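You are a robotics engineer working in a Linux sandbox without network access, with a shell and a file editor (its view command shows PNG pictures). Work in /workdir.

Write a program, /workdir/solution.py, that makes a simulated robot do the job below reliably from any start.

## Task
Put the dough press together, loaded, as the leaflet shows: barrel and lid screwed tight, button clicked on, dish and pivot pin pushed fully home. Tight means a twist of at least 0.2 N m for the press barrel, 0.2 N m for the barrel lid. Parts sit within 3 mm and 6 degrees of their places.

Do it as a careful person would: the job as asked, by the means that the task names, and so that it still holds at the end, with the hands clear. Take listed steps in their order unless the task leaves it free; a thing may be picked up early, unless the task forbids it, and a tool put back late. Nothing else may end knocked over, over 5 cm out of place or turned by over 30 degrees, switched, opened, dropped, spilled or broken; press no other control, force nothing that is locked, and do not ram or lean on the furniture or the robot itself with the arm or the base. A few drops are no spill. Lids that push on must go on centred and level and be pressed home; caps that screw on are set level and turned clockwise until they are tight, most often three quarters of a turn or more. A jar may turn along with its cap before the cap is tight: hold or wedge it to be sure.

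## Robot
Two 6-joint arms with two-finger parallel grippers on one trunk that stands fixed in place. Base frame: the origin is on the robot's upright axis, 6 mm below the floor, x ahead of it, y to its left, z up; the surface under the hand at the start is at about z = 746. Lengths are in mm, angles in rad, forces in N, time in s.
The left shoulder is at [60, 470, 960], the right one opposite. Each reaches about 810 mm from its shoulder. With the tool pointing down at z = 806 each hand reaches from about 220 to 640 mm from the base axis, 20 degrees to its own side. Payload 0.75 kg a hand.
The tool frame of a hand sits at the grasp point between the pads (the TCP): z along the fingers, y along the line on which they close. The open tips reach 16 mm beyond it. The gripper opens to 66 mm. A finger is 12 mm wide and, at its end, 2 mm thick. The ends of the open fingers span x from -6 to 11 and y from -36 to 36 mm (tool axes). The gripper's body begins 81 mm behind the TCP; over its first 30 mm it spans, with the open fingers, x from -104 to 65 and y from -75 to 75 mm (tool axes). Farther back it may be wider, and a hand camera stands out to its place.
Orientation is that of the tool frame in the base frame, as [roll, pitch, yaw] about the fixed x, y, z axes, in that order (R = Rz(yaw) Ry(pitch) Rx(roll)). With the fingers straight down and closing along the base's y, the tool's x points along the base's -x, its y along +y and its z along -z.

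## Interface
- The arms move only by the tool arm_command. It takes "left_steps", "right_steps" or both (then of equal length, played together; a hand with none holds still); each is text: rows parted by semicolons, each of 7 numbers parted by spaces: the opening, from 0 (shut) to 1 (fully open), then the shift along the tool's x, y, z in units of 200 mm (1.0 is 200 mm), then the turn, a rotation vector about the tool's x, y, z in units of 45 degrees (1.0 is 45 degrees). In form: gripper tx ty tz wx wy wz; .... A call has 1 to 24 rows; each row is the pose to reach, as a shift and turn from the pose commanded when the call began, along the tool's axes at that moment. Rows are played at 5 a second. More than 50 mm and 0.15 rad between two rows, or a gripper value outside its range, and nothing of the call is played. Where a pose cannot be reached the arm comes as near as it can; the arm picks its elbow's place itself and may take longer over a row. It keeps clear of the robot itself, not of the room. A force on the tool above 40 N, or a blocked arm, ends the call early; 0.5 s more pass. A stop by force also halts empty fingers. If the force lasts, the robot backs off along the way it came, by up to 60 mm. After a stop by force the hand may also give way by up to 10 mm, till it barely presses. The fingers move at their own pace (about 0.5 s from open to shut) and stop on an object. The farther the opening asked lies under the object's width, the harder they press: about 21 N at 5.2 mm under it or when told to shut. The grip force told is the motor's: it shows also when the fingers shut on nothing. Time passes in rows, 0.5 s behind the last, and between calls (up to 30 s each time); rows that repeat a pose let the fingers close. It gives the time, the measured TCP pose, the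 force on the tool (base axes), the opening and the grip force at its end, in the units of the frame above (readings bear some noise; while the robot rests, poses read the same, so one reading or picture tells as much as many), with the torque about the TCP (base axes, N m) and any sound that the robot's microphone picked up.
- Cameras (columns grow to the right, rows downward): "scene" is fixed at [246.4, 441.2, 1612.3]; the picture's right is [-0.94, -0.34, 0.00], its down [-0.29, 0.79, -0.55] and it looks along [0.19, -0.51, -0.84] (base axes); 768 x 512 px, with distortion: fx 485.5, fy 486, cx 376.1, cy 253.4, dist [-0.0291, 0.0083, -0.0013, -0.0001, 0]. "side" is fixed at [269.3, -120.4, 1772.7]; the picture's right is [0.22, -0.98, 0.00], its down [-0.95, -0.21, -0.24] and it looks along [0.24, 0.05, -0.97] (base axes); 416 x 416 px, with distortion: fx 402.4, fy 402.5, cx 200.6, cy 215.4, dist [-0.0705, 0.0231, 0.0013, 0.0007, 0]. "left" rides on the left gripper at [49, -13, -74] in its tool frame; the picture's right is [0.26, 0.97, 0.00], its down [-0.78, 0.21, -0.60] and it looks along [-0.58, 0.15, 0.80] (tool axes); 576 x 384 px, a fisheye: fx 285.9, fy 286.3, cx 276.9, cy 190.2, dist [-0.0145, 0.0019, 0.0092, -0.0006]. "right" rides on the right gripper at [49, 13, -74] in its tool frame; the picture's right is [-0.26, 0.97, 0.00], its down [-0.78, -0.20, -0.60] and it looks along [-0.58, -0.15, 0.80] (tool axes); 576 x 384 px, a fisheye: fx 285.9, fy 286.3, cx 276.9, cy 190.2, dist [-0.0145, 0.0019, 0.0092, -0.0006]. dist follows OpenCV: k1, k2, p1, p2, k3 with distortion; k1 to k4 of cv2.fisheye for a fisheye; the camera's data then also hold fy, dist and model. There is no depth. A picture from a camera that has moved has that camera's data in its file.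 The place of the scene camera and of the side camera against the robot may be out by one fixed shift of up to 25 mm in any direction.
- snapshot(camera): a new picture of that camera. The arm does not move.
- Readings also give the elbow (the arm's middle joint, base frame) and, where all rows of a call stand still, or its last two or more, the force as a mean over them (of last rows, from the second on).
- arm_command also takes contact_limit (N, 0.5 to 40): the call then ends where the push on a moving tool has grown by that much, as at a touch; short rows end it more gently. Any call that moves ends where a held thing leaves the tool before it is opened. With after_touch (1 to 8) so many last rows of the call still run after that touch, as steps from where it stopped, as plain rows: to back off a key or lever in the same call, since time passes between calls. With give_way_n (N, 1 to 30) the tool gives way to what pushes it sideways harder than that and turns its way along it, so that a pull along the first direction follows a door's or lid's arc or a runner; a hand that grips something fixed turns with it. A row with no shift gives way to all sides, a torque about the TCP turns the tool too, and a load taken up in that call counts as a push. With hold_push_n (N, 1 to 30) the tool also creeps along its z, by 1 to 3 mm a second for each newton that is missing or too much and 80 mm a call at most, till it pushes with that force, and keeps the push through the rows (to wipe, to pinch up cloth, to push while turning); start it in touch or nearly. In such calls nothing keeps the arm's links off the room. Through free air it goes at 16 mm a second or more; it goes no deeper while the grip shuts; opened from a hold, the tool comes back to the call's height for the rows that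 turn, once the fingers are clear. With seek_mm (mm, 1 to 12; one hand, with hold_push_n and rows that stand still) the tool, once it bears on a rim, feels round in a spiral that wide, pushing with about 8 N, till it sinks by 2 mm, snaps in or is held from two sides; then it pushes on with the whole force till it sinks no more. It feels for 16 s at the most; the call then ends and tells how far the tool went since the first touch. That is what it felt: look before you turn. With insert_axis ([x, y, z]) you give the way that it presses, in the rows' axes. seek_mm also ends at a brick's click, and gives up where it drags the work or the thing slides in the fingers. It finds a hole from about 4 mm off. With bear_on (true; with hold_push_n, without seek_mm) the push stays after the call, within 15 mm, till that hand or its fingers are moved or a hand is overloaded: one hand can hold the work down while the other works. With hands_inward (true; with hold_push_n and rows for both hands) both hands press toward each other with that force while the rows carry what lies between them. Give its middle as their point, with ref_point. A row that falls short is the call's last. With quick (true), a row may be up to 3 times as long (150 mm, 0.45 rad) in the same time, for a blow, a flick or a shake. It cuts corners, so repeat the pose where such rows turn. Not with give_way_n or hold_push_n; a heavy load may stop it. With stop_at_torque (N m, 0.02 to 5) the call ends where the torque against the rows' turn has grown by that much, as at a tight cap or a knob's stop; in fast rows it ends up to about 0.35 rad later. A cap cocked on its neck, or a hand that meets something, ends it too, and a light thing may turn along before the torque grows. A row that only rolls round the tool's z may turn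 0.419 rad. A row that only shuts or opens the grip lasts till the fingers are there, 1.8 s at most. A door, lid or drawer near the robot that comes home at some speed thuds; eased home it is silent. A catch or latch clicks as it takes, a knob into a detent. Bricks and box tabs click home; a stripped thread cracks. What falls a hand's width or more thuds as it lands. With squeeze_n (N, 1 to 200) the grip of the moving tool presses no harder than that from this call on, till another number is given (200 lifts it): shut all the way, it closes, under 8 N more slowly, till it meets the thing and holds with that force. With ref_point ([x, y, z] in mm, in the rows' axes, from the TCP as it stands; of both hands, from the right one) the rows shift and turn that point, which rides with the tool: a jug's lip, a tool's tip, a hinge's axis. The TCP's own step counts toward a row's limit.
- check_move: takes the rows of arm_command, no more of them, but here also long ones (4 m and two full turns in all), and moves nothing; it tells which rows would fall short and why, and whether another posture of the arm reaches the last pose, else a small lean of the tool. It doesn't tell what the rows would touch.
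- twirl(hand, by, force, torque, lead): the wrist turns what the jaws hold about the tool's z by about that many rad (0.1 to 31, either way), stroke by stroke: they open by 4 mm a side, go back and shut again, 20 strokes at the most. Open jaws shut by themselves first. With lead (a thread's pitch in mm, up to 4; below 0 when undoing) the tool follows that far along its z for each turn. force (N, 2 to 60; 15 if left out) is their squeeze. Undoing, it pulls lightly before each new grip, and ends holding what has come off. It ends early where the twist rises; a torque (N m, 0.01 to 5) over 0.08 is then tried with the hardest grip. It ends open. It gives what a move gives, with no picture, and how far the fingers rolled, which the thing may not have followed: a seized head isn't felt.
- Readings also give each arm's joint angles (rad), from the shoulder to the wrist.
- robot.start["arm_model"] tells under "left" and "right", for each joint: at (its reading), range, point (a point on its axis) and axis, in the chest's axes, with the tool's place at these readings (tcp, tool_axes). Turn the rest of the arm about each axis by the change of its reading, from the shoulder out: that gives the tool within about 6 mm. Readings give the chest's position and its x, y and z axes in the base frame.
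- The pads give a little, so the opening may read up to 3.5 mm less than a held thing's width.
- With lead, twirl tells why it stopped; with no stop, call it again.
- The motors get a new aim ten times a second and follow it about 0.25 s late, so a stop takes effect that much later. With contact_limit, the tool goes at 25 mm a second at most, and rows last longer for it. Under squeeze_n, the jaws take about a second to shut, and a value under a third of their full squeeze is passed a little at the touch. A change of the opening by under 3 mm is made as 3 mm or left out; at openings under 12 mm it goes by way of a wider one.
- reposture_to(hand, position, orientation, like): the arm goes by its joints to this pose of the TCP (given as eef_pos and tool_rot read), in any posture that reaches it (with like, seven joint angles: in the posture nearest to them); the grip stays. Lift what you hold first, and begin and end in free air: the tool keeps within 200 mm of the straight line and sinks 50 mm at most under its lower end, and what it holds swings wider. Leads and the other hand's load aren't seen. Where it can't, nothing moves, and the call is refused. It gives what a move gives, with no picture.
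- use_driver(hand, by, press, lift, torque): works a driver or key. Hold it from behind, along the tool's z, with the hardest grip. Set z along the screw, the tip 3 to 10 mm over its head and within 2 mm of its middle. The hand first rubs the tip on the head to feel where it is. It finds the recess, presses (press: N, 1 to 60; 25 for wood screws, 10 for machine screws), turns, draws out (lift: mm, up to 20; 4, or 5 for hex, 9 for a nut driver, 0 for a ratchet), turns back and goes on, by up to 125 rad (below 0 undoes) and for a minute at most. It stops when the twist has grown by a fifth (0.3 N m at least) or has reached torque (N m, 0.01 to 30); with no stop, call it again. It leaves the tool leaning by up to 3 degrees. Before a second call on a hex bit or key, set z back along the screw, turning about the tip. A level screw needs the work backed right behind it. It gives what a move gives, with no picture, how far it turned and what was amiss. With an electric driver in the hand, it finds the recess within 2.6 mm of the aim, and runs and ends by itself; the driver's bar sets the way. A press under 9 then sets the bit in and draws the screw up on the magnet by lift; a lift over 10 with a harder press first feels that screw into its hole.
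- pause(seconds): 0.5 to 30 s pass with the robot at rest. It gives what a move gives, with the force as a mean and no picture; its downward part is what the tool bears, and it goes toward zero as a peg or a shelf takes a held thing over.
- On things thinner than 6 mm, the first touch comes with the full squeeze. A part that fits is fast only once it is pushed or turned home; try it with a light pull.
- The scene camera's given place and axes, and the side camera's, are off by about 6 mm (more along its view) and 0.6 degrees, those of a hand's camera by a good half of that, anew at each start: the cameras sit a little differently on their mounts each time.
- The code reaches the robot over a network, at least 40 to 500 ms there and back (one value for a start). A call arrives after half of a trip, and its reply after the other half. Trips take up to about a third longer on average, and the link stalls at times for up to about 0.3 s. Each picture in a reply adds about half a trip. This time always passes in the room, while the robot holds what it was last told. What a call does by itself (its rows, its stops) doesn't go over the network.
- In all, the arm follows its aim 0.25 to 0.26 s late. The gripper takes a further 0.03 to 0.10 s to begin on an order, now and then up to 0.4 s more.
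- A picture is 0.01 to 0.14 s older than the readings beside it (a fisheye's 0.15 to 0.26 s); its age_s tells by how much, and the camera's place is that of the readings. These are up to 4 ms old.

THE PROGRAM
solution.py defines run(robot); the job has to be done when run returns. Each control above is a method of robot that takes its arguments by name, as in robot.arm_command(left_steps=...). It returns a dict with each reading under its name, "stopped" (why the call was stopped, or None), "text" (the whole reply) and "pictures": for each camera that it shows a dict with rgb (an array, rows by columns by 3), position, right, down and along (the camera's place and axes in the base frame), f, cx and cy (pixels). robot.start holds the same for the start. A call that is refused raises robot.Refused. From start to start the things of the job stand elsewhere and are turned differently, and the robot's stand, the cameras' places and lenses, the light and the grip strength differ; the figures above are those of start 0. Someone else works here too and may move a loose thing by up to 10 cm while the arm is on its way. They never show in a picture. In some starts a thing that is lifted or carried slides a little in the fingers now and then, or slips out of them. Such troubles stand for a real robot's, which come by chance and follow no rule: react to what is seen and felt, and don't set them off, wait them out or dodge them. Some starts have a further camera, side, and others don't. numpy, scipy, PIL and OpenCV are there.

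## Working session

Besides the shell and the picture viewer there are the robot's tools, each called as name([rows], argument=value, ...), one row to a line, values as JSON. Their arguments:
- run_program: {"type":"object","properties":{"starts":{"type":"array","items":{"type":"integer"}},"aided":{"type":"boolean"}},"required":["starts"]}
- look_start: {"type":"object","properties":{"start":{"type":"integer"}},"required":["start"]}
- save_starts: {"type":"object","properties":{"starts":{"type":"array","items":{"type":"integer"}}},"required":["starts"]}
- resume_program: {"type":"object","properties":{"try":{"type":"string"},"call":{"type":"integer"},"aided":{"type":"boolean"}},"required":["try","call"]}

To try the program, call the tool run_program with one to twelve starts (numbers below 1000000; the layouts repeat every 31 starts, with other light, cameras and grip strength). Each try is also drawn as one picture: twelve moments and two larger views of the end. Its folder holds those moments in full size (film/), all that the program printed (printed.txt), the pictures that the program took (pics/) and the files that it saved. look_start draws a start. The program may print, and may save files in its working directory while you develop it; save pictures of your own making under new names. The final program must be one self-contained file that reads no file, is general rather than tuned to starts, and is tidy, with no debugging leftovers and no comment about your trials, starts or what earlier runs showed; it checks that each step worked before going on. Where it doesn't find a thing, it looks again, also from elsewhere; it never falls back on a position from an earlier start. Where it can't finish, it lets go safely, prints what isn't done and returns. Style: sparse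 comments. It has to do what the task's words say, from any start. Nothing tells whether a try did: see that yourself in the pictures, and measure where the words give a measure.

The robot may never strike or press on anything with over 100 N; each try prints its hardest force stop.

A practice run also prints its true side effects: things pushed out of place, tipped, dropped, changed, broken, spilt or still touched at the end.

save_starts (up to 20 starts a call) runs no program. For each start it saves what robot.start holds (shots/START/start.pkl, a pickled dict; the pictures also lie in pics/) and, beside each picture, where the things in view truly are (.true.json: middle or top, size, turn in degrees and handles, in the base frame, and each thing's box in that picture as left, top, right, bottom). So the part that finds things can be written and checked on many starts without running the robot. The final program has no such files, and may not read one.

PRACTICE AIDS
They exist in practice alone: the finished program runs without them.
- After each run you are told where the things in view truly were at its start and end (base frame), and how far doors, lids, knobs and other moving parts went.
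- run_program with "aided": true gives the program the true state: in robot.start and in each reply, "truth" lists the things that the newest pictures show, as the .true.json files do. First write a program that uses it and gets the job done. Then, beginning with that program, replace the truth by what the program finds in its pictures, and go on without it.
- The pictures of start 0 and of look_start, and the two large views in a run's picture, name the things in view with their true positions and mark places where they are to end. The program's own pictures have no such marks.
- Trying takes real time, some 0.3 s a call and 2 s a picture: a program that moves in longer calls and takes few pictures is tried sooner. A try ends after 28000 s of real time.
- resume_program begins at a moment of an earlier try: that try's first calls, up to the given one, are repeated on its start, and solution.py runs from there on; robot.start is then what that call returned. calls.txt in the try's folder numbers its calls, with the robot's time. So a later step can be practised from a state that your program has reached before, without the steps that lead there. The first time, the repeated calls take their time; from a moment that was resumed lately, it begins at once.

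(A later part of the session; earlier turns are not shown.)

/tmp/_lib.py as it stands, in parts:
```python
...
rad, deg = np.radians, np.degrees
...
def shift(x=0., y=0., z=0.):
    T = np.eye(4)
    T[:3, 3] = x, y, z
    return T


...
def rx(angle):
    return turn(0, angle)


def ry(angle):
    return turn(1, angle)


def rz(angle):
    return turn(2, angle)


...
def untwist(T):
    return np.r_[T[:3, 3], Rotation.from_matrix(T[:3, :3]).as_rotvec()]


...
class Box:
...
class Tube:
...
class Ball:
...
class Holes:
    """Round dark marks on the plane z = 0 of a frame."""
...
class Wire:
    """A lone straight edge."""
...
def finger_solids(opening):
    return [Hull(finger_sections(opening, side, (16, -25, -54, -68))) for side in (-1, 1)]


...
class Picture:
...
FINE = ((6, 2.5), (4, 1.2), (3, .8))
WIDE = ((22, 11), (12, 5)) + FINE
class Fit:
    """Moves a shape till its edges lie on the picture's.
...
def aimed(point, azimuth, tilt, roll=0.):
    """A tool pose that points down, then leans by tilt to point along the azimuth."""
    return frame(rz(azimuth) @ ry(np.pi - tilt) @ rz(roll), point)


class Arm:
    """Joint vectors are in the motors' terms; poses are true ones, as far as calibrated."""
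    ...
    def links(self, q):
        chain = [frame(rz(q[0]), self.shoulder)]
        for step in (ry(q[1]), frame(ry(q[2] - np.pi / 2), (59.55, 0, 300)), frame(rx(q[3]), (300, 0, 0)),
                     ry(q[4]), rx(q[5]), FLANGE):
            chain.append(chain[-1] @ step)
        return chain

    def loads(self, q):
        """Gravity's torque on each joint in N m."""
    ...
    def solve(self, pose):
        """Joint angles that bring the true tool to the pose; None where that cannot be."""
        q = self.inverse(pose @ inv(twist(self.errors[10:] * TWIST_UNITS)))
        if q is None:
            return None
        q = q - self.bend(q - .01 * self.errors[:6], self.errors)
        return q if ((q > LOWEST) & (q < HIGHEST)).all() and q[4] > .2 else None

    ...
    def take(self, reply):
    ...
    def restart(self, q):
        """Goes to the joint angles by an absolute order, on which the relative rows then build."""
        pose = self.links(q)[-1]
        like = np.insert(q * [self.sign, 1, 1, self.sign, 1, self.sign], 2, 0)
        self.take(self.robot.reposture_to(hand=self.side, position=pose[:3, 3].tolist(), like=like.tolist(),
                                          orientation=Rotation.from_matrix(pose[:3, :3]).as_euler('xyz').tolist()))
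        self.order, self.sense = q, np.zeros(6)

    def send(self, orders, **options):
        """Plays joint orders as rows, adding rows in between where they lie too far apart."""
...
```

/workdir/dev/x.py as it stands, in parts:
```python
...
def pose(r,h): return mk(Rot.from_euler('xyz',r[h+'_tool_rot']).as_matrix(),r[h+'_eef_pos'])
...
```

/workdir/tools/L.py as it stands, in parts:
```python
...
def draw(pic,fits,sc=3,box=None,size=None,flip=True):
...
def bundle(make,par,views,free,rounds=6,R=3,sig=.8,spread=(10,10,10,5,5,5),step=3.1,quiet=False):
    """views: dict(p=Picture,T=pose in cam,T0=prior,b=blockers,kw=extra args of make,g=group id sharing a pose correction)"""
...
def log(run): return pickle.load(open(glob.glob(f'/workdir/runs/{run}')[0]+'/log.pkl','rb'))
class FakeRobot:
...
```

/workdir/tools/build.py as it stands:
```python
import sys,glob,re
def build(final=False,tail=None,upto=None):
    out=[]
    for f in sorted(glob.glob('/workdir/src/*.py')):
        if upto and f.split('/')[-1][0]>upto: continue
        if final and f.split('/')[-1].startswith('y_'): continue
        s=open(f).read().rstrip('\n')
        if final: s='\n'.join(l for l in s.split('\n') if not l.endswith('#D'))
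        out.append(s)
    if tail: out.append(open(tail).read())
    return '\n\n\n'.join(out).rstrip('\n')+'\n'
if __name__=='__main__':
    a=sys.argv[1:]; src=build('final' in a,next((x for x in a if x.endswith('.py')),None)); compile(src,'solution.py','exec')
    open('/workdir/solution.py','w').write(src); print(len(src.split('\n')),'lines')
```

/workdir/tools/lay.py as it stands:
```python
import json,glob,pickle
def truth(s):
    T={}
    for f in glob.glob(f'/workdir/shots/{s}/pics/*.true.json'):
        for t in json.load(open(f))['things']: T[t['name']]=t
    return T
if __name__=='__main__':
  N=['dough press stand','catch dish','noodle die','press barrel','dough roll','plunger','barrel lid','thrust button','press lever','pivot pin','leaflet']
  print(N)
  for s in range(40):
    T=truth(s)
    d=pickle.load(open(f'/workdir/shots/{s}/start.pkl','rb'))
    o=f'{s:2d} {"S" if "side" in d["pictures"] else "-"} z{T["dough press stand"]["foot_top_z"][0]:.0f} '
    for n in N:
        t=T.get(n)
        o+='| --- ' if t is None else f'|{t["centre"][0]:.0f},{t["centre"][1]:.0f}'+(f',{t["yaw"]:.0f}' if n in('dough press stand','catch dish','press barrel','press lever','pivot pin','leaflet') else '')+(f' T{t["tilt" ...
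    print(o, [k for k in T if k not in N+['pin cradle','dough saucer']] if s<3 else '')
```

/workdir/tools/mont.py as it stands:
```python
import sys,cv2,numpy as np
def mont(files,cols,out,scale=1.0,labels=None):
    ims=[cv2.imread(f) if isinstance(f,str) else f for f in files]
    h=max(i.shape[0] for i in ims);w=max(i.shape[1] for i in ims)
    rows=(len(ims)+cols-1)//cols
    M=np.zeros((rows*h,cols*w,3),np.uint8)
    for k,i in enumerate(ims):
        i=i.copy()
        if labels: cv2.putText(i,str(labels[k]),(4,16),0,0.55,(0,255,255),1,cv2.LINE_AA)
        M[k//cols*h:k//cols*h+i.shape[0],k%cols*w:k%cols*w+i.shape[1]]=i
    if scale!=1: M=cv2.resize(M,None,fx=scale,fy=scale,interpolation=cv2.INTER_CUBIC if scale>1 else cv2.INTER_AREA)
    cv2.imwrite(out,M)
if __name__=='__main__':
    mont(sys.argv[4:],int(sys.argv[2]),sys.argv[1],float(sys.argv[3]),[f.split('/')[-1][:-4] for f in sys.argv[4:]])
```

```bash
cd /workdir; cat > /tmp/a.py <<'E'
import sys; sys.path.insert(0,'/workdir/tools')
from L import *
np.set_printoptions(precision=1)
R=FakeRobot(0); a=Arm(R,'left')
L=[l for l in log('009_start2') if l[0]=='id' and l[1]=='left']
def jac(q):
    F=a.links(q); ax=[F[0][:3,2],F[1][:3,1],F[2][:3,1],F[3][:3,0],F[4][:3,1],F[5][:3,0]]
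    return np.array([np.r_[np.cross(x,F[-1][:3,3]-f[:3,3])/1000,x] for x,f in zip(ax,F)]).T
last=None
for i,l in enumerate(L[9:45]):
    if i%9==0: print('q',l[6].round(2).tolist(),'s',l[3])
    else: pass
    print('%-5s'%l[2],'e',(l[4]-l[6])*1e3,' dq',(l[6]-last)*1e3 if l[2]=='step' else '','tau',(jac(l[6]).T@np.r_[l[7],l[8]]).round(2).tolist()); last=l[6]
E
python3 /tmp/a.py
```

```text
q [0.45, 0.48, 1.5, -0.07, 1.25, -0.19] s [ 1.  1. -1. -1.  1. -1.]
ramp  e [ -0.3  -3.2 -13.4   0.    4.2  -4.6]  dq  tau [-0.28, 0.85, 2.99, 0.06, 1.68, 0.03]
step  e [  1.9  -4.9 -11.   -4.2   2.1  -2.8]  dq [ 0.8  4.7 -5.5  1.2  5.1 -4.8] tau [0.02, 1.12, 2.97, 0.16, 1.5, 0.02]
step  e [  2.3  -4.7 -10.9  -6.5   1.9  -5.4]  dq [ 2.6  2.8 -3.1 -0.6  3.2 -0.4] tau [-0.56, 0.42, 2.62, -0.09, 1.58, 0.0]
step  e [ 1.6 -6.6 -7.7 -0.3 -1.4 -4.6]  dq [ 3.8  4.9 -6.1 -9.2  6.3 -3.8] tau [0.01, 0.54, 2.52, 0.17, 1.47, 0.01]
fast  e [ -3.9 -43.3   3.9   2.4  -8.5   5.1]  dq  tau [0.31, 0.13, -2.6, 0.07, -1.72, -0.05]
slow  e [ -3.9 -40.2   1.7   4.9  -4.1   1.2]  dq  tau [0.41, -0.04, -2.77, 0.18, -1.76, -0.04]
step  e [ -3.2 -42.4   3.8   1.4  -6.2   3.2]  dq [-2.7  0.1 -0.1  5.5  0.1 -0.1] tau [-0.15, 0.36, -1.93, -0.07, -1.42, -0.02]
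step  e [ -4.9 -42.1   3.3   3.4  -7.8   1.5]  dq [-0.3 -2.3  2.5 -0.  -0.5  3.7] tau [-0.12, -0.2, -2.73, 0.05, -1.68, -0.04]
jump  e [-0.3 -5.4 -8.7  2.6 -1.8 -8. ]  dq  tau [-0.3, 0.55, 2.49, -0.03, 1.45, 0.04]
q [0.53, 0.8, 1.07, -0.07, 1.49, 0.76] s [ 1.  1.  1. -1.  1.  1.]
ramp  e [ 1.7 -6.3  1.7 -0.   0.4  2.7]  dq  tau [-0.13, -0.35, 0.16, -0.02, 0.18, 0.0]
step  e [ 3.5 -5.4 -3.5 -3.4  3.8  3.3]  dq [ 1.2  2.1  8.3  0.3 -0.4  2.4] tau [-0.24, -0.64, 0.5, -0.14, 0.77, -0.01]
step  e [ 2.1 -7.  -1.5 -1.8  0.8  0.2]  dq [ 4.4  4.6  1.  -4.5  6.   6.1] tau [-0.1, -0.59, 0.46, 0.05, 0.65, -0.01]
step  e [ 5.3 -8.1  2.2 -4.6  0.2  4.1]  dq [-0.1  4.1 -0.7 -0.2  3.6 -0.9] tau [-0.15, -0.34, 0.74, -0.06, 0.69, 0.01]
fast  e [ -4.8 -60.4   8.7   4.9 -17.   -4.2]  dq  tau [0.45, 1.6, 0.95, 0.1, 0.22, 0.01]
slow  e [ -2.5 -47.5  -6.8   2.1  -3.7   1.1]  dq  tau [0.09, 0.4, -1.64, 0.05, -1.64, 0.0]
step  e [ -2.5 -51.6   1.5   3.3 -10.    1.1]  dq [ -2.    2.  -10.4   0.8   4.3  -2. ] tau [0.01, 0.77, -0.8, -0.05, -1.19, 0.02]
step  e [ -3.4 -51.9  -1.5   6.6 -11.   -1.8]  dq [-1.1 -1.6  1.  -1.3 -1.   0.9] tau [0.11, 2.09, 1.05, -0.04, -0.11, 0.04]
jump  e [ 4.3 -3.6 -0.9 -2.3  1.1  6.2]  dq  tau [-0.09, -1.39, -0.74, 0.02, -0.12, 0.02]
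q [0.19, 0.66, 1.09, 0.31, 0.87, -1.06] s [-1. -1. -1.  1. -1. -1.]
ramp  e [ -3.1 -51.9  -7.3   1.5  -4.4  -4.1]  dq  tau [0.01, 1.44, -0.37, -0.01, -0.68, 0.0]
step  e [ -1.4 -53.8  -6.7   1.9  -7.7   1.3]  dq [-4.7 -1.2 -3.6  2.6  0.3 -8.3] tau [0.86, 2.61, 1.55, -0.05, 0.31, -0.03]
step  e [ -4.  -45.4 -11.6   7.7   2.2  -6.2]  dq [ -0.4 -11.4   1.9  -2.8 -12.9   4.4] tau [-0.27, 0.58, -1.78, 0.04, -1.52, -0.01]
step  e [ -4.3 -49.6  -7.1  10.6  -7.6  -8.4]  dq [-2.7  1.2 -7.5  0.1  6.8 -0.8] tau [0.46, 2.66, 1.89, -0.1, 0.49, 0.01]
fast  e [  1.9 -11.5  12.9  -0.6  -2.8  -1.8]  dq  tau [-0.03, -1.55, -1.15, 0.13, -0.45, 0.02]
slow  e [ 2.9 -7.9 -1.3 -0.5 -4.4  0.9]  dq  tau [0.13, 0.23, 1.44, -0.04, 0.93, -0.0]
step  e [ 4.7 -5.9 -6.1 -4.9  1.   5.4]  dq [ 0.2 -0.1  6.8  2.3 -3.4 -2.5] tau [-0.04, -1.0, -0.62, 0.05, -0.02, -0.03]
step  e [ 5.  -2.6 -7.3 -6.7  5.1  6. ]  dq [ 1.7 -1.3  3.2 -0.1 -2.1  1.4] tau [-0.0, -1.41, -1.3, 0.15, -0.41, 0.0]
jump  e [ -2.7 -48.7 -13.4   6.7  -9.7   0.2]  dq  tau [0.06, 2.51, 1.56, -0.2, 0.43, -0.03]
q [0.37, 0.93, 0.78, -0.44, 0.62, 1.38] s [-1. -1. -1.  1. -1. -1.]
ramp  e [ -2.5 -60.9  -1.   -7.1 -14.4   3.7]  dq  tau [0.5, 2.59, 1.66, 0.25, 0.5, -0.01]
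step  e [ -3.1 -60.6  -0.7  -3.9 -16.1   2.5]  dq [-2.4 -3.3 -3.3 -0.2 -1.2 -1.8] tau [-0.24, 2.97, 1.55, 0.09, 0.34, -0.03]
step  e [ -4.2 -55.9  -3.8   4.5  -9.9  -6.8]  dq [-1.9 -7.7  0.1 -5.4 -9.2  6.2] tau [-0.19, 0.8, -0.96, -0.03, -0.96, 0.06]
step  e [ -2.4 -52.9   1.2  -4.3 -11.6   2.6]  dq [ -4.8  -6.   -8.   11.8  -1.3 -12.3] tau [1.18, 0.13, -2.39, 0.05, -2.06, 0.05]
fast  e [ -0.2 -13.9  10.2  -6.5  -1.9   1.2]  dq  tau [-0.17, -1.57, -1.27, -0.16, -0.54, 0.03]
slow  e [ 2.8 -9.9  4.2 -7.5 -3.9  0.2]  dq  tau [-0.56, -1.27, -0.43, -0.18, 0.06, 0.01]
step  e [  4.8  -7.9 -14.8  -2.5   1.1  -8.8]  dq [ 0.  0. 21. -7. -3. 11.] tau [0.4, -1.19, -1.43, -0.2, -0.64, -0.03]
step  e [  0.9 -10.2  -8.7  -3.9  -5.9  -1.2]  dq [ 5.9  4.3 -4.  -0.6  9.  -5.5] tau [0.04, -0.43, 0.48, 0.06, 0.68, 0.02]
jump  e [ -0.7 -56.  -11.4  -4.1  -6.8   2.4]  dq  tau [0.51, 2.68, 1.72, 0.26, 0.57, -0.04]
```

```bash
cd /workdir; cat > dev/t_id.py <<'E'
def run(robot):
    arms=[Arm(robot,s) for s in('left','right')]; a=arms[0]; out=open('out.txt','w'); np.set_printoptions(precision=1)
    park={a:a.solve(aimed((300,-a.sign*420,1080),0,0)) for a in arms}
    for b in arms: b.restart(park[b])
    T=aimed((480,250,900),-.5,.2); q=a.solve(T); a.send([q])
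    def show(t):
        E=a.links(a.q)[-1]; O=a.links(a.order)[-1]
        print(t,'t',a.reply['t'],'e',(a.order-a.q)*1e3,'pos',E[:3,3]-T[:3,3],'rot',untwist(E@inv(T))[3:]*1e3,file=out)
    def raw(rows,**k): a.take(robot.arm_command(left_steps=rows,**k))
    for i in range(6): raw('1 0 0 0 0 0 0'); show('zero1')
    for i in range(4): raw(';'.join(['1 0 0 0 0 0 0']*5)); show('zero5')
    for i in range(8): a.send([a.solve(shift(0,0,-.3*(i+1))@T)]); show('tiny')
    for i in range(8): a.send([a.solve(shift(0,0,-2.4-2*(i+1))@T)]); show('2mm')
    for i in range(8): a.send([a.solve(shift(0,0,-18.4-2*(i+1))@T)]*3); show('2mm hold')
    for i in range(8): a.send([a.solve(shift(0,0,-34.4+2*(i+1))@T)],contact_limit=40); show('2mm up cl')
    for i in range(8): a.restart(a.solve(shift(0,0,-18.4+2*(i+1))@T)); show('repos')
    for i in range(3): a.restart(a.order); show('repos same')
    for i in range(6): raw('1 0 0 0 0 0 0'); show('zero1')
    out.close()
E
python3 tools/build.py dev/t_id.py
```

```text
714 lines
```

run_program(starts=[29], aided=true)

```text
start 29: the program ran to its end; ended at 61 s after 62 calls; force stops 0; side effects: none; picture: runs/010_start29/film.png
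truly, at the start (base frame, mm): dough press stand middle [272.0, 86.0, 841.0], turned -115.0 degrees; catch dish middle [282.0, 280.0, 746.0], turned 4.0 degrees; noodle die middle [531.0, 47.0, 745.0], turned 111.0 degrees; dough roll middle [399.0, 336.0, 763.0], turned -86.0 degrees; plunger middle [434.0, -12.0, 766.0], turned 152.0 degrees; press lever middle [527.0, -173.0, 749.0], turned -85.0 degrees; pivot pin middle [368.0, -197.0, 752.0], turned -130.0 degrees; press barrel middle [461.0, 222.0, 766.0], turned 87.0 degrees; barrel lid middle [315.0, -93.0, 747.0], turned 37.0 degrees; thrust button middle [410.0, -81.0, 746.0], turned 100.0 degrees; blue tiffin tin middle [467.0, -425.0, 759.0], turned -5.0 degrees; tiffin lid middle [454.0, -584.0, 752.0], turned -95.0 degrees; pink tray middle [262.0, -503.0, 753.0], turned -95.0 degrees; dough saucer middle [399.0, 336.0, 744.0], turned -86.0 degrees; pin cradle middle [365.0, -196.0, 746.0], turned -129.0 degrees
truly, at the end (base frame, mm): dough press stand middle [272.0, 86.0, 841.0], turned -115.0 degrees; catch dish middle [282.0, 280.0, 746.0], turned 4.0 degrees; noodle die middle [531.0, 47.0, 745.0], turned 111.0 degrees; dough roll middle [399.0, 336.0, 763.0], turned -86.0 degrees; plunger middle [434.0, -12.0, 766.0], turned 152.0 degrees; press lever middle [527.0, -173.0, 749.0], turned -85.0 degrees; pivot pin middle [368.0, -197.0, 752.0], turned -130.0 degrees; press barrel middle [461.0, 222.0, 766.0], turned 87.0 degrees; barrel lid middle [315.0, -93.0, 747.0], turned 37.0 degrees; thrust button middle [410.0, -81.0, 746.0], turned 100.0 degrees; dough saucer middle [399.0, 336.0, 744.0], turned -86.0 degrees; folded teal t-shirt middle [451.0, 575.0, 767.0]; folded grey t-shirt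 middle [445.0, 570.0, 747.0]; pink tray middle [262.0, -503.0, 753.0], turned -95.0 degrees; blue tiffin tin middle [467.0, -425.0, 759.0], turned -5.0 degrees; leaflet middle [709.0, -39.0, 870.0], turned -101.0 degrees
```

```bash
cd /workdir; cat runs/010*/out.txt
```

```text
zero1 t 5.6 e [ -4.7  -6.3 -11.8   1.4   0.   -0.2] pos [-2.8  3.7 -6.6] rot [ 7.2 16.6  5.1]
zero1 t 6.5 e [ -4.7  -6.3 -11.8   1.4   0.   -0.2] pos [-2.8  3.7 -6.6] rot [ 7.2 16.6  5.1]
zero1 t 7.3 e [ -4.7  -6.3 -11.8   1.4   0.   -0.2] pos [-2.8  3.7 -6.6] rot [ 7.2 16.6  5.1]
zero1 t 8.2 e [ -4.7  -6.3 -11.8   1.4   0.   -0.2] pos [-2.8  3.7 -6.6] rot [ 7.2 16.6  5.1]
zero1 t 9.0 e [ -4.7  -6.3 -11.8   1.4   0.   -0.2] pos [-2.8  3.7 -6.6] rot [ 7.2 16.6  5.1]
zero1 t 9.8 e [ -4.7  -6.3 -11.8   1.4   0.   -0.2] pos [-2.8  3.7 -6.6] rot [ 7.2 16.6  5.1]
zero5 t 11.5 e [ -4.7  -6.3 -11.8   1.4   0.   -0.2] pos [-2.8  3.7 -6.6] rot [ 7.2 16.6  5.1]
zero5 t 13.1 e [ -4.7  -6.3 -11.8   1.4   0.   -0.2] pos [-2.8  3.7 -6.6] rot [ 7.2 16.6  5.1]
zero5 t 14.8 e [ -4.7  -6.3 -11.8   1.4   0.   -0.2] pos [-2.8  3.7 -6.6] rot [ 7.2 16.6  5.1]
zero5 t 16.4 e [ -4.8  -6.5 -11.3   1.4  -0.2  -0.3] pos [-2.7  3.7 -6.6] rot [ 7.2 16.6  5.1]
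tiny t 17.3 e [ -4.5  -5.8 -10.7   1.4  -0.5   0. ] pos [-2.6  3.5 -6.4] rot [ 6.7 15.7  5.1]
tiny t 18.1 e [-2.9 -5.9 -9.9  1.3  0.7  0.7] pos [-2.5  2.6 -6.4] rot [ 5.8 13.9  4.1]
tiny t 18.9 e [-3.  -5.7 -9.   1.3 -0.3  0.6] pos [-2.4  2.6 -6.4] rot [ 5.8 13.9  4.1]
tiny t 19.8 e [-3.  -5.3 -8.6  1.3 -1.2  0.6] pos [-2.4  2.6 -6.4] rot [ 5.8 13.9  4.1]
tiny t 20.6 e [-3.  -5.5 -7.1  1.3 -2.4  0.6] pos [-2.2  2.5 -6.4] rot [ 5.8 13.9  4.1]
tiny t 21.5 e [-3.  -4.6 -7.4  1.3 -1.   0.5] pos [-2.   2.4 -6.3] rot [ 4.8 12.2  4.1]
tiny t 22.3 e [-2.9 -4.4 -7.3  0.3 -2.7 -1.5] pos [-2.2  2.6 -6.5] rot [ 6.6 12.7  1.5]
tiny t 23.2 e [-3.3 -3.2 -7.   1.5  2.2  0.2] pos [-1.2  2.1 -6. ] rot [2.4 7.8 4.1]
2mm t 24.0 e [-3.3 -0.6 -5.3  1.6  0.9  0.1] pos [-0.8  1.9 -6.3] rot [1.  5.1 4.1]
2mm t 24.8 e [-3.3 -0.4 -3.4  1.6 -1.2  0.1] pos [-0.6  1.8 -7.7] rot [1.  5.1 4.1]
2mm t 25.7 e [-3.6 -2.7 -2.4  1.7  0.  -0.2] pos [ -0.2   1.7 -10.4] rot [1.  5.1 4.1]
2mm t 26.5 e [-3.3 -0.2 -3.3  1.6 -2.6  0.1] pos [ -0.8   1.9 -11.6] rot [1.5 6.  4.1]
2mm t 27.4 e [-3.  -2.  -1.6  1.6 -1.4  0.4] pos [ -0.3   1.5 -13.9] rot [1.  5.1 4.1]
2mm t 28.2 e [-3.3 -1.4 -5.9  1.6  1.2  0. ] pos [ -1.    2.  -16.8] rot [1.5 6.  4.1]
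2mm t 29.1 e [-3.3  0.  -7.6  1.7  2.5  0. ] pos [ -1.2   2.1 -18.6] rot [1.  5.1 4.1]
2mm t 29.9 e [-3.6  0.5 -5.3  1.7 -0.2 -0.3] pos [ -0.9   2.1 -19.8] rot [1.  5.1 4.1]
2mm hold t 31.1 e [-3.3 -0.3 -3.   1.7 -1.8 -0. ] pos [ -0.6   1.8 -21.5] rot [1.  5.1 4.1]
2mm hold t 32.4 e [-2.3 -0.8 -2.9  1.9 -1.3 -1.1] pos [ -0.8   1.3 -23.7] rot [1.  5.1 2.1]
2mm hold t 33.6 e [-2.3 -0.2 -0.9  1.9 -4.  -1.1] pos [ -0.6   1.2 -24.9] rot [1.  5.1 2.1]
2mm hold t 34.9 e [-2.2 -1.7 -4.3  1.9 -0.  -1. ] pos [ -1.1   1.4 -28.5] rot [1.5 6.  2.1]
2mm hold t 36.1 e [-2.4 -0.9 -5.4  2.   1.2 -1.3] pos [ -1.1   1.5 -30.4] rot [1.  5.1 2.1]
2mm hold t 37.4 e [-2.8 -2.2 -3.9  2.   0.1 -1.7] pos [ -0.9   1.6 -32.6] rot [1.5 6.  2.1]
2mm hold t 38.6 e [-2.  -3.2 -1.7  1.9 -0.2 -0.8] pos [ -0.5   1.  -34.4] rot [1.  5.1 2.1]
2mm hold t 39.8 e [-1.8 -3.   0.3  1.8 -2.4 -0.6] pos [ -0.3   0.8 -35.8] rot [1.  5.1 2.1]
2mm up cl t 40.7 e [-2.2 -6.2 -5.4  1.9  3.6 -1.1] pos [ -1.2   1.5 -36.8] rot [2.5 7.8 2.1]
2mm up cl t 41.5 e [-2.3 -9.  -8.3  1.9  9.3 -1.3] pos [ -1.3   1.6 -36.8] rot [2.5 7.8 2.1]
2mm up cl t 42.4 e [ -2.  -12.5 -10.3   1.7   7.8  -0.8] pos [ -2.5   2.1 -37.1] rot [ 5.8 13.9  2.1]
2mm up cl t 43.2 e [ -2.  -15.1 -12.6   1.6   7.7  -0.8] pos [ -3.4   2.6 -37. ] rot [ 8.2 18.3  2.1]
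2mm up cl t 44.1 e [ -2.9 -18.6 -13.3   2.1   6.5  -2.1] pos [ -3.9   3.2 -36.9] rot [10.5 23.1  1.9]
2mm up cl t 44.9 e [ -1.8 -22.2 -11.4   1.3   4.5  -0.4] pos [ -4.1   2.9 -36.1] rot [12.5 26.2  2.1]
2mm up cl t 45.8 e [ -1.9 -25.1 -12.3   1.3   8.3  -0.4] pos [ -3.9   2.8 -35.6] rot [12.5 26.2  2.1]
2mm up cl t 46.6 e [ -1.8 -27.8 -15.5   1.1   9.3  -0.2] pos [ -4.9   3.3 -35.8] rot [14.9 30.6  2.1]
repos t 47.5 e [ -2.  -31.3 -16.2   1.    7.4  -0.4] pos [ -5.6   3.8 -35.7] rot [17.8 35.9  2.1]
repos t 48.3 e [ -1.9 -34.1 -16.8   0.9   7.9  -0.2] pos [ -5.9   3.9 -35.2] rot [19.2 38.5  2.1]
repos t 49.2 e [ -2.6 -36.9 -15.6   1.    7.5  -1. ] pos [ -5.6   4.1 -34.2] rot [20.1 40.3  2.1]
repos t 50.0 e [ -2.  -39.1 -15.3   0.8   6.4  -0.3] pos [ -5.9   4.  -33.2] rot [21.6 42.9  2.1]
repos t 50.9 e [ -1.6 -42.6 -14.    0.6   4.6   0.2] pos [ -6.1   3.9 -32.5] rot [23.5 46.4  2.1]
repos t 51.7 e [ -2.6 -42.9 -15.    0.8   5.8  -0.9] pos [ -5.9   4.3 -30.9] rot [23.5 46.4  2.1]
repos t 52.6 e [ -1.9 -43.3 -15.7   0.7   7.   -0.1] pos [ -6.    4.  -29.3] rot [23.5 46.4  2.1]
repos t 53.4 e [ -2.1 -44.2 -12.7   0.7   4.9  -0.3] pos [ -5.4   3.8 -26.9] rot [23.5 46.4  2.1]
repos same t 54.3 e [ -2.  -44.3 -11.9   0.7   4.1  -0.2] pos [ -5.3   3.7 -26.7] rot [23.5 46.4  2.1]
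repos same t 55.1 e [ -2.  -44.3 -11.9   0.7   4.1  -0.2] pos [ -5.3   3.7 -26.7] rot [23.5 46.4  2.1]
repos same t 55.9 e [ -2.  -44.3 -11.9   0.7   4.1  -0.2] pos [ -5.3   3.7 -26.7] rot [23.5 46.4  2.1]
zero1 t 56.8 e [ -2.  -44.3 -11.9   0.7   4.1  -0.2] pos [ -5.3   3.7 -26.7] rot [23.5 46.4  2.1]
zero1 t 57.6 e [ -2.  -44.3 -11.9   0.7   4.1  -0.2] pos [ -5.3   3.7 -26.7] rot [23.5 46.4  2.1]
zero1 t 58.5 e [ -2.  -44.3 -11.9   0.7   4.1  -0.2] pos [ -5.3   3.7 -26.7] rot [23.5 46.4  2.1]
zero1 t 59.3 e [ -2.  -44.3 -11.9   0.7   4.1  -0.2] pos [ -5.3   3.7 -26.7] rot [23.5 46.4  2.1]
zero1 t 60.1 e [ -2.  -44.3 -11.9   0.7   4.1  -0.2] pos [ -5.3   3.7 -26.7] rot [23.5 46.4  2.1]
zero1 t 61.0 e [ -2.  -44.3 -11.9   0.7   4.1  -0.2] pos [ -5.3   3.7 -26.7] rot [23.5 46.4  2.1]
```

```bash
cd /workdir; cat > /tmp/a.py <<'E'
import sys; sys.path.insert(0,'/workdir/tools')
from L import *
R=FakeRobot(0); A={h:Arm(R,h) for h in('left','right')}
D=[(k,l) for k,run in enumerate(('009_start9','009_start2','009_start13')) for l in log(run) if l[0]=='id']
tag=np.array([l[2] for k,l in D]); s,o,q=(np.array([l[i] for k,l in D]) for i in(3,4,6)); g=np.array([A[l[1]].loads(l[6]) for k,l in D]); e=(o-q)*1e3
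pred=np.zeros_like(e); m=np.isin(tag,('ramp','slow','step'))
for j in range(6):
    X=np.c_[s[:,j],s[:,j]*abs(g[:,j]),g[:,j],np.ones(len(g))][:,[[0],[0,1,2,3],[0,1,2,3],[0,2],[0,1,2,3],[0]][j]]
    c=np.linalg.lstsq(X[m],e[m,j],rcond=None)[0]; pred[:,j]=X@c; print(j+1,c,(e-pred)[m,j].std())
print(np.corrcoef((e-pred)[m].T))
E=np.array([untwist(inv(A[l[1]].links(l[4]-p/1e3)[-1])@A[l[1]].links(l[6])[-1]) for (k,l),p in zip(D,pred)]); E[:,3:]=deg(E[:,3:])
for t in set(tag): print(t,E[tag==t].std(0))
for lo,hi in((0,.9),(.9,1.3),(1.3,3)): mm=m&(q[:,2]>lo)&(q[:,2]<=hi); print(lo,mm.sum(),E[mm].std(0),(e-pred)[mm].std(0))
E
python3 /tmp/a.py
```

```text
1 [2.06] 1.779506429343378
2 [ 6.78  1.41 -2.53 -1.78] 2.7732943990907817
3 [ 6.52 -0.17 -0.48 -3.75] 5.0856634803465655
4 [  2.71 -13.28] 6.275678792578027
5 [ 2.87  0.35 -7.18 -0.08] 4.02454671736875
6 [2.67] 6.064243460195534
[[ 1.    0.13 -0.11 -0.28  0.06  0.28]
 [ 0.13  1.   -0.61 -0.06  0.56  0.12]
 [-0.11 -0.61  1.    0.07 -0.68 -0.11]
 [-0.28 -0.06  0.07  1.   -0.09 -0.85]
 [ 0.06  0.56 -0.68 -0.09  1.    0.17]
 [ 0.28  0.12 -0.11 -0.85  0.17  1.  ]]
ramp [0.83 0.73 0.82 0.14 0.16 0.16]
step [1.02 0.94 1.19 0.19 0.2  0.17]
slow [0.89 0.79 1.12 0.17 0.18 0.19]
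fast [0.86 1.17 1.04 0.13 0.14 0.16]
jump [0.93 1.08 0.96 0.14 0.18 0.13]
0 45 [1.07 1.05 1.56 0.17 0.25 0.18] [1.22 3.91 8.69 4.03 5.67 3.58]
0.9 165 [1.15 1.01 1.26 0.21 0.21 0.17] [1.29 2.84 5.24 3.   4.08 3.45]
1.3 161 [0.73 0.71 0.71 0.14 0.16 0.16] [2.27 2.12 3.2  8.76 3.32 8.28]
```

```bash
cd /workdir
cat > dev/fit_parts.py <<'E'
import sys; sys.path.insert(0,'/workdir/tools')
from L import *
def views(name,runs=('008_start22','008_start6')):
    V=[]
    for run in runs:
        L=log(run); TR=L[-1][2]; t=TR[name]; z0=TR['dough press stand']['foot_top_z'][0]; S=L[-1][1]; ts=TR['dough press stand']
        fix=shift(S[32],S[33],S[34]-3.7)@rz(S[35]/100)@inv(shift(*ts['centre'][:2],z0)@rz(rad(ts['yaw']))@shift(-22.5,5))
        for i,l in enumerate(L):
            if l[0]=='snap' and l[2]==name:
                p=Picture(l[3]['pictures'][l[1]]); cam=L[i+1][1]
                if cam[0,3]<190: continue
                V.append(dict(p=p,T=inv(cam)@fix@shift(*t['centre'][:2],z0)@rz(rad(t['yaw'])),b=[(finger_solids(l[5]),inv(l[6]))],cam=cam,z0=z0,run=run))
    return V
def ring(n,r,ph=0): a=np.arange(n)*2*np.pi/n+ph; return np.c_[r*np.cos(a),r*np.sin(a),0*a]
def P(a): return type('P',(),a)
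M={}
M['noodle die']=(lambda a:(lambda g:[Tube('grey',g.r,(g.z1,g.h),bevel=.6),Tube('grey',g.r2,(0,g.z1)),Holes(g.hr,shift(z=g.h),np.r_[[[0,0,0]],ring(6,g.a),ring(12,g.b,g.pb),ring(18,g.c,g.pc)])])(P(a)),dict(r=24.5,z1=4,h=14.4,r2=19,hr=1.2,a=6,b=12,c=18,pb=0,pc=0),['z1','h','hr','a','b','c','pb','pc'])
M['press barrel']=(lambda a:(lambda g:[Tube('gold',g.r,(-g.h/2,g.h/2),g.b,shift(z=29)@ry(np.pi/2),.5)])(P(a)),dict(r=28.6,h=76,b=25.3),['r','b'])
M['barrel lid']=(lambda a:(lambda g:[Tube('gold',g.r,(g.z1,g.h),g.b,bevel=g.bv),Tube('gold',g.r2,(0,g.z1))])(P(a)),dict(r=28.8,z1=6,h=19,b=6.5,r2=24.3,bv=1),['z1','h','b','bv'])
M['plunger']=(lambda a:(lambda g:[Tube('white',g.r,(0,g.z1),bevel=.6),Tube('grey',g.r2,(g.z1,g.h),bevel=.8)])(P(a)),dict(r=24.5,z1=7,h=57,r2=5.5),['r','z1','r2'])
M['thrust button']=(lambda a:(lambda g:[Tube('black',g.r,(0,g.h),bevel=g.bv)])(P(a)),dict(r=14.5,h=16,bv=1),['h','bv'])
M['dough roll']=(lambda a:(lambda g:[Tube('green',g.r,(g.z0,g.z1)),Tube('green',g.r2,(g.z1,g.h))])(P(a)),dict(r=21.7,z0=8,z1=41,h=45,r2=17.5),['z0','z1','h','r2'])
M['catch dish']=(lambda a:(lambda g:[Box('grey',(-g.x,g.x),(-g.y,g.y),(g.z0,g.h),0,6)]+[Wire('grey',(s*g.xi,-48,g.h),(s*g.xi,48,g.h),(-s,0,1)) for s in(-1,1)]+[Wire('grey',(-18,s*g.yi,g.h),(18,s*g.yi,g.h),(0,-s,1)) for s in(-1,1)])(P(a)),dict(x=28,y=57.5,z0=0,h=17,xi=25,yi=54.5),['x','z0','h','xi','yi'])
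M['press lever']=(lambda a:(lambda g:[Box('red',(g.x0,g.x1),(-g.w,g.w),(g.zc-g.t,g.zc+g.t),.6),Tube('grey',g.r,(g.xb+12,g.x0),0,shift(z=g.zc)@ry(np.pi/2)),Ball('black',g.R,(g.xb,0,g.zc))]+[Holes(g.hr,shift(g.xh,-s*g.w,g.zc)@rx(s*np.pi/2)) for s in(-1,1)])(P(a)),dict(x0=-30,x1=95.5,w=6,zc=11,t=8,r=5,xb=-81.5,R=14,hr=3.6,xh=87),['x0','x1','w','t','r','R','hr','xh'])
M['pivot pin']=(lambda a:(lambda g:[Tube('black',g.R,(g.x1,25.5),0,shift(z=g.zc)@ry(np.pi/2),.8),Tube('grey',g.r,(g.x0,g.x1),0,shift(z=g.zc)@ry(np.pi/2),.8)])(P(a)),dict(R=10,x1=8,x0=-25.5,r=3.2,zc=14),['R','x1','r'])
if __name__=='__main__':
  ims=[]
  for name in sys.argv[1:]:
    make,par,free=M[name]; V=views(name); out=[]
    for v in V:
        T=v['T']; sp=(4,4,2,.4,.4,3) if name!='press lever' else (4,4,2,.5,3,3)
        alts=[rz(rad(a)) for a in(range(0,60,5) if name=='noodle die' else (0,180) if name in('pivot pin','press lever') else (0,))]
        F=[Fit(v['p'],make(par),T@A,sp,v['b'],WIDE[1:] if name!='noodle die' else FINE,2,start=None if name!='noodle die' else Fit(v['p'],make(par)[:2],T,sp,v['b'],WIDE[1:],2).pose@A) for A in alts]; k=int(np.argmax([f.score for f in F])); v['T0']=T@alts[k]; v['T']=F[k].pose; out.append((k,round(F[k].score,2)))
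    print(name,out)
    for R,sig in((5,2),(3,1),(3,.8)): bundle(make,par,V,free,4,R,sig,sp,2,quiet=sig>.8)
    print('  z',[round((v['cam']@v['T'])[2,3]-v['z0'],1) for v in V],'pitch',[round(deg(np.arcsin((v['cam']@v['T'])[2,0])),1) for v in V])
    F=[Fit(v['p'],make(par),v['T'],sp,v['b'],step=2) for v in V]; print('  ',np.round([f.score for f in F],2))
    ims+=[draw(V[i]['p'],F[i],size=380) for i in np.linspace(0,len(V)-1,4).astype(int)]
  mont(ims,4,'/workdir/v/m.png')
E
python3 dev/fit_parts.py 'noodle die' 'press barrel' 'barrel lid' plunger
```

```text
noodle die [(0, np.float64(0.41)), (2, np.float64(0.98)), (0, np.float64(0.44)), (11, np.float64(0.74)), (0, np.float64(0.76))]
inl 0.67 z1=0.44(0.75) h=11.02(0.71) hr=1.23(0.03) a=5.95(0.10) b=11.78(0.10) c=17.45(0.10) pb=-0.00(0.02) pc=-0.01(0.01)
  z [np.float64(-0.6), np.float64(0.5), np.float64(0.4), np.float64(0.3), np.float64(-0.4)] pitch [np.float64(0.0), np.float64(0.1), np.float64(-0.0), np.float64(-0.1), np.float64(-0.0)]
   [0.4  0.99 0.41 0.82 0.78]
press barrel [(0, np.float64(0.65)), (0, np.float64(0.86)), (0, np.float64(0.8)), (0, np.float64(0.91)), (0, np.float64(0.82)), (0, np.float64(0.9))]
inl 0.83 r=28.43(0.08) b=25.08(0.11)
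  z [np.float64(-0.2), np.float64(-0.1), np.float64(0.1), np.float64(-0.7), np.float64(-1.6), np.float64(-1.1)] pitch [np.float64(0.1), np.float64(0.2), np.float64(0.4), np.float64(-0.4), np.float64(-0.0), np.float64(-0.0)]
   [0.71 0.86 0.78 0.91 0.77 0.88]
barrel lid [(0, np.float64(0.88)), (0, np.float64(0.75)), (0, np.float64(0.93)), (0, np.float64(0.81)), (0, np.float64(0.81))]
inl 0.90 z1=5.04(0.25) h=17.05(0.18) b=6.50(0.17) bv=0.02(0.32)
  z [np.float64(0.9), np.float64(-0.5), np.float64(0.1), np.float64(0.1), np.float64(0.3)] pitch [np.float64(0.0), np.float64(-0.0), np.float64(0.0), np.float64(-0.3), np.float64(0.1)]
   [0.86 0.88 0.92 0.97 0.97]
plunger [(0, np.float64(0.66)), (0, np.float64(0.86)), (0, np.float64(0.68)), (0, np.float64(0.88))]
inl 0.86 r=24.83(0.14) z1=7.29(0.18) r2=6.03(0.07)
  z [np.float64(0.3), np.float64(-0.4), np.float64(-0.2), np.float64(-0.0)] pitch [np.float64(-0.1), np.float64(0.1), np.float64(-0.1), np.float64(-0.0)]
   [0.81 0.88 0.86 0.87]
```

View /workdir/v/m.png

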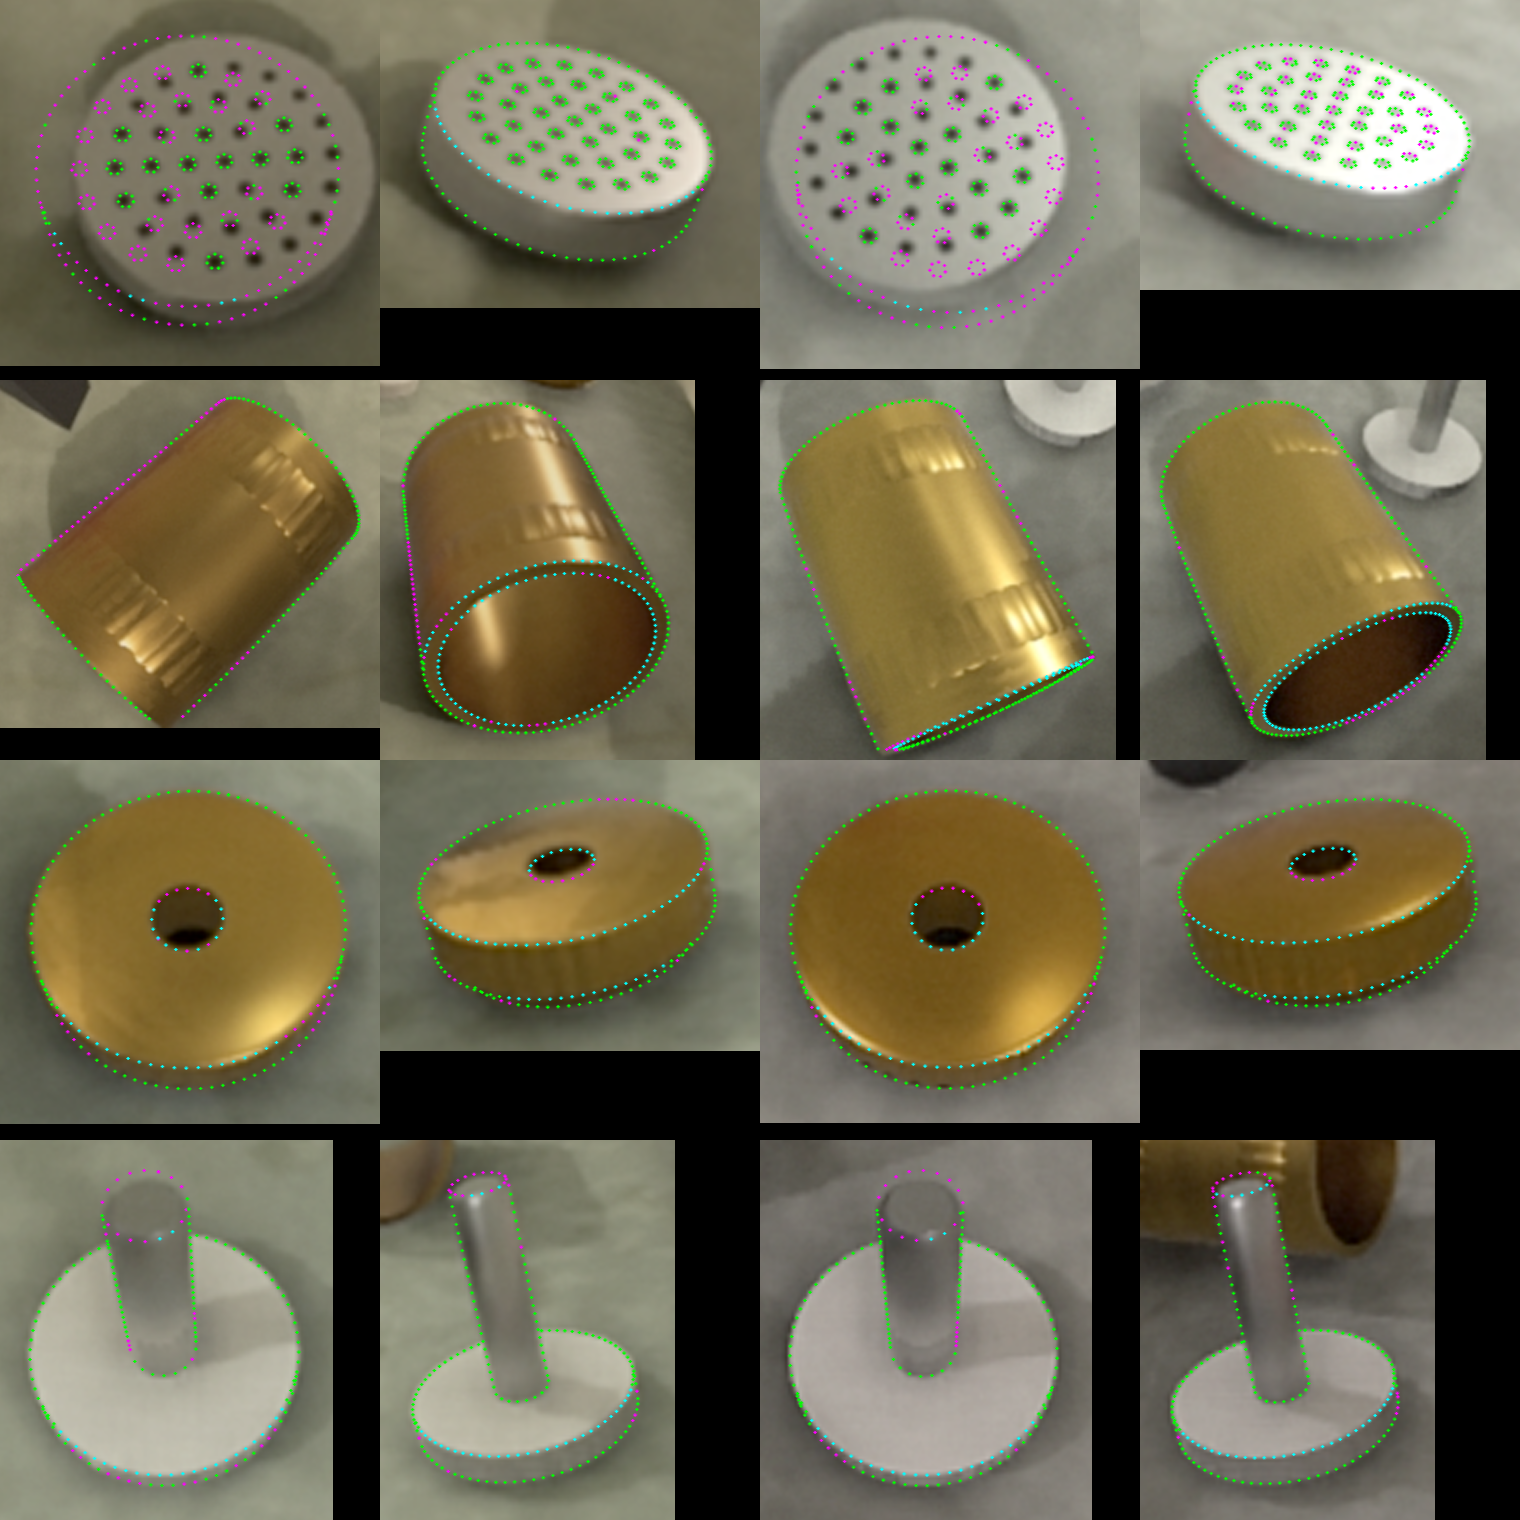

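```bash
cd /workdir; sed -i "s/out.append((k,round(F\[k\].score,2)))/out.append((k,round(float(F[k].score),2)))/; s/\[round((v\['cam'\]@v\['T'\])\[2,3\]-v\['z0'\],1) for v in V\]/np.array([(v['cam']@v['T'])[2,3]-v['z0'] for v in V])/; s/\[round(deg(np.arcsin((v\['cam'\]@v\['T'\])\[2,0\])),1) for v in V\]/np.array([deg(np.arcsin((v['cam']@v['T'])[2,0])) for v in V])/; s/size=380/size=300/" dev/fit_parts.py; python3 dev/fit_parts.py 'thrust button' 'dough roll' 'catch dish' 'press lever' 'pivot pin'
```

```text
thrust button [(0, 0.97), (0, 0.98), (0, 0.98), (0, 0.99)]
inl 0.94 h=16.00(0.40) bv=1.52(0.44)
  z [-3.97 -1.46 -2.57 -0.98] pitch [-0.04  0.02 -0.    0.03]
   [0.96 0.98 0.99 0.99]
dough roll [(0, 0.93), (0, 0.93), (0, 0.83), (0, 0.93), (0, 0.96), (0, 0.9), (0, 0.92), (0, 0.93)]
inl 0.90 z0=9.88(0.57) z1=41.30(0.54) h=45.27(0.54) r2=17.61(0.07)
  z [-0.43 -0.69 -0.54 -0.22  1.51  0.18 -0.35  0.89] pitch [ 0.01 -0.1   0.08 -0.04 -0.03  0.13 -0.05  0.01]
   [0.93 0.93 0.95 0.94 0.96 0.94 0.96 0.96]
catch dish [(0, 0.52), (0, 0.57), (0, 0.66), (0, 0.52), (0, 0.64), (0, 0.6)]
inl 0.70 x=28.04(0.09) z0=-3.62(0.71) h=15.44(0.65) xi=25.21(0.08) yi=55.17(0.13)
  z [ 0.98 -0.15 -0.47  0.51 -0.67 -1.11] pitch [-0.03 -0.08  0.06  0.12  0.13  0.09]
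   [0.5  0.63 0.69 0.62 0.77 0.71]
press lever [(0, 0.82), (0, 0.96), (0, 0.74), (0, 0.84), (0, 0.85), (0, 0.86), (0, 0.81), (0, 0.84)]
inl 0.92 x0=-24.22(0.32) x1=96.25(0.61) w=6.10(0.04) t=7.83(0.05) r=5.53(0.08) R=13.95(0.09) hr=3.45(0.09) xh=88.20(0.60)
  z [ 2.21  0.07  1.52  0.85 -0.21 -0.87 -0.69 -1.39] pitch [-2.22 -2.06 -2.58 -2.36 -2.13 -2.05 -1.93 -1.97]
   [0.91 0.96 0.86 0.95 0.98 0.93 0.92 0.92]
pivot pin [(0, 0.31), (0, 0.28), (0, 0.35), (0, 0.27)]
inl 0.30 R=9.60(0.24) x1=6.43(0.44) r=3.86(0.23)
  z [-0.68 -0.63 -0.07  0.72] pitch [ 0.02 -0.   -0.03  0.01]
   [0.34 0.3  0.33 0.34]
```

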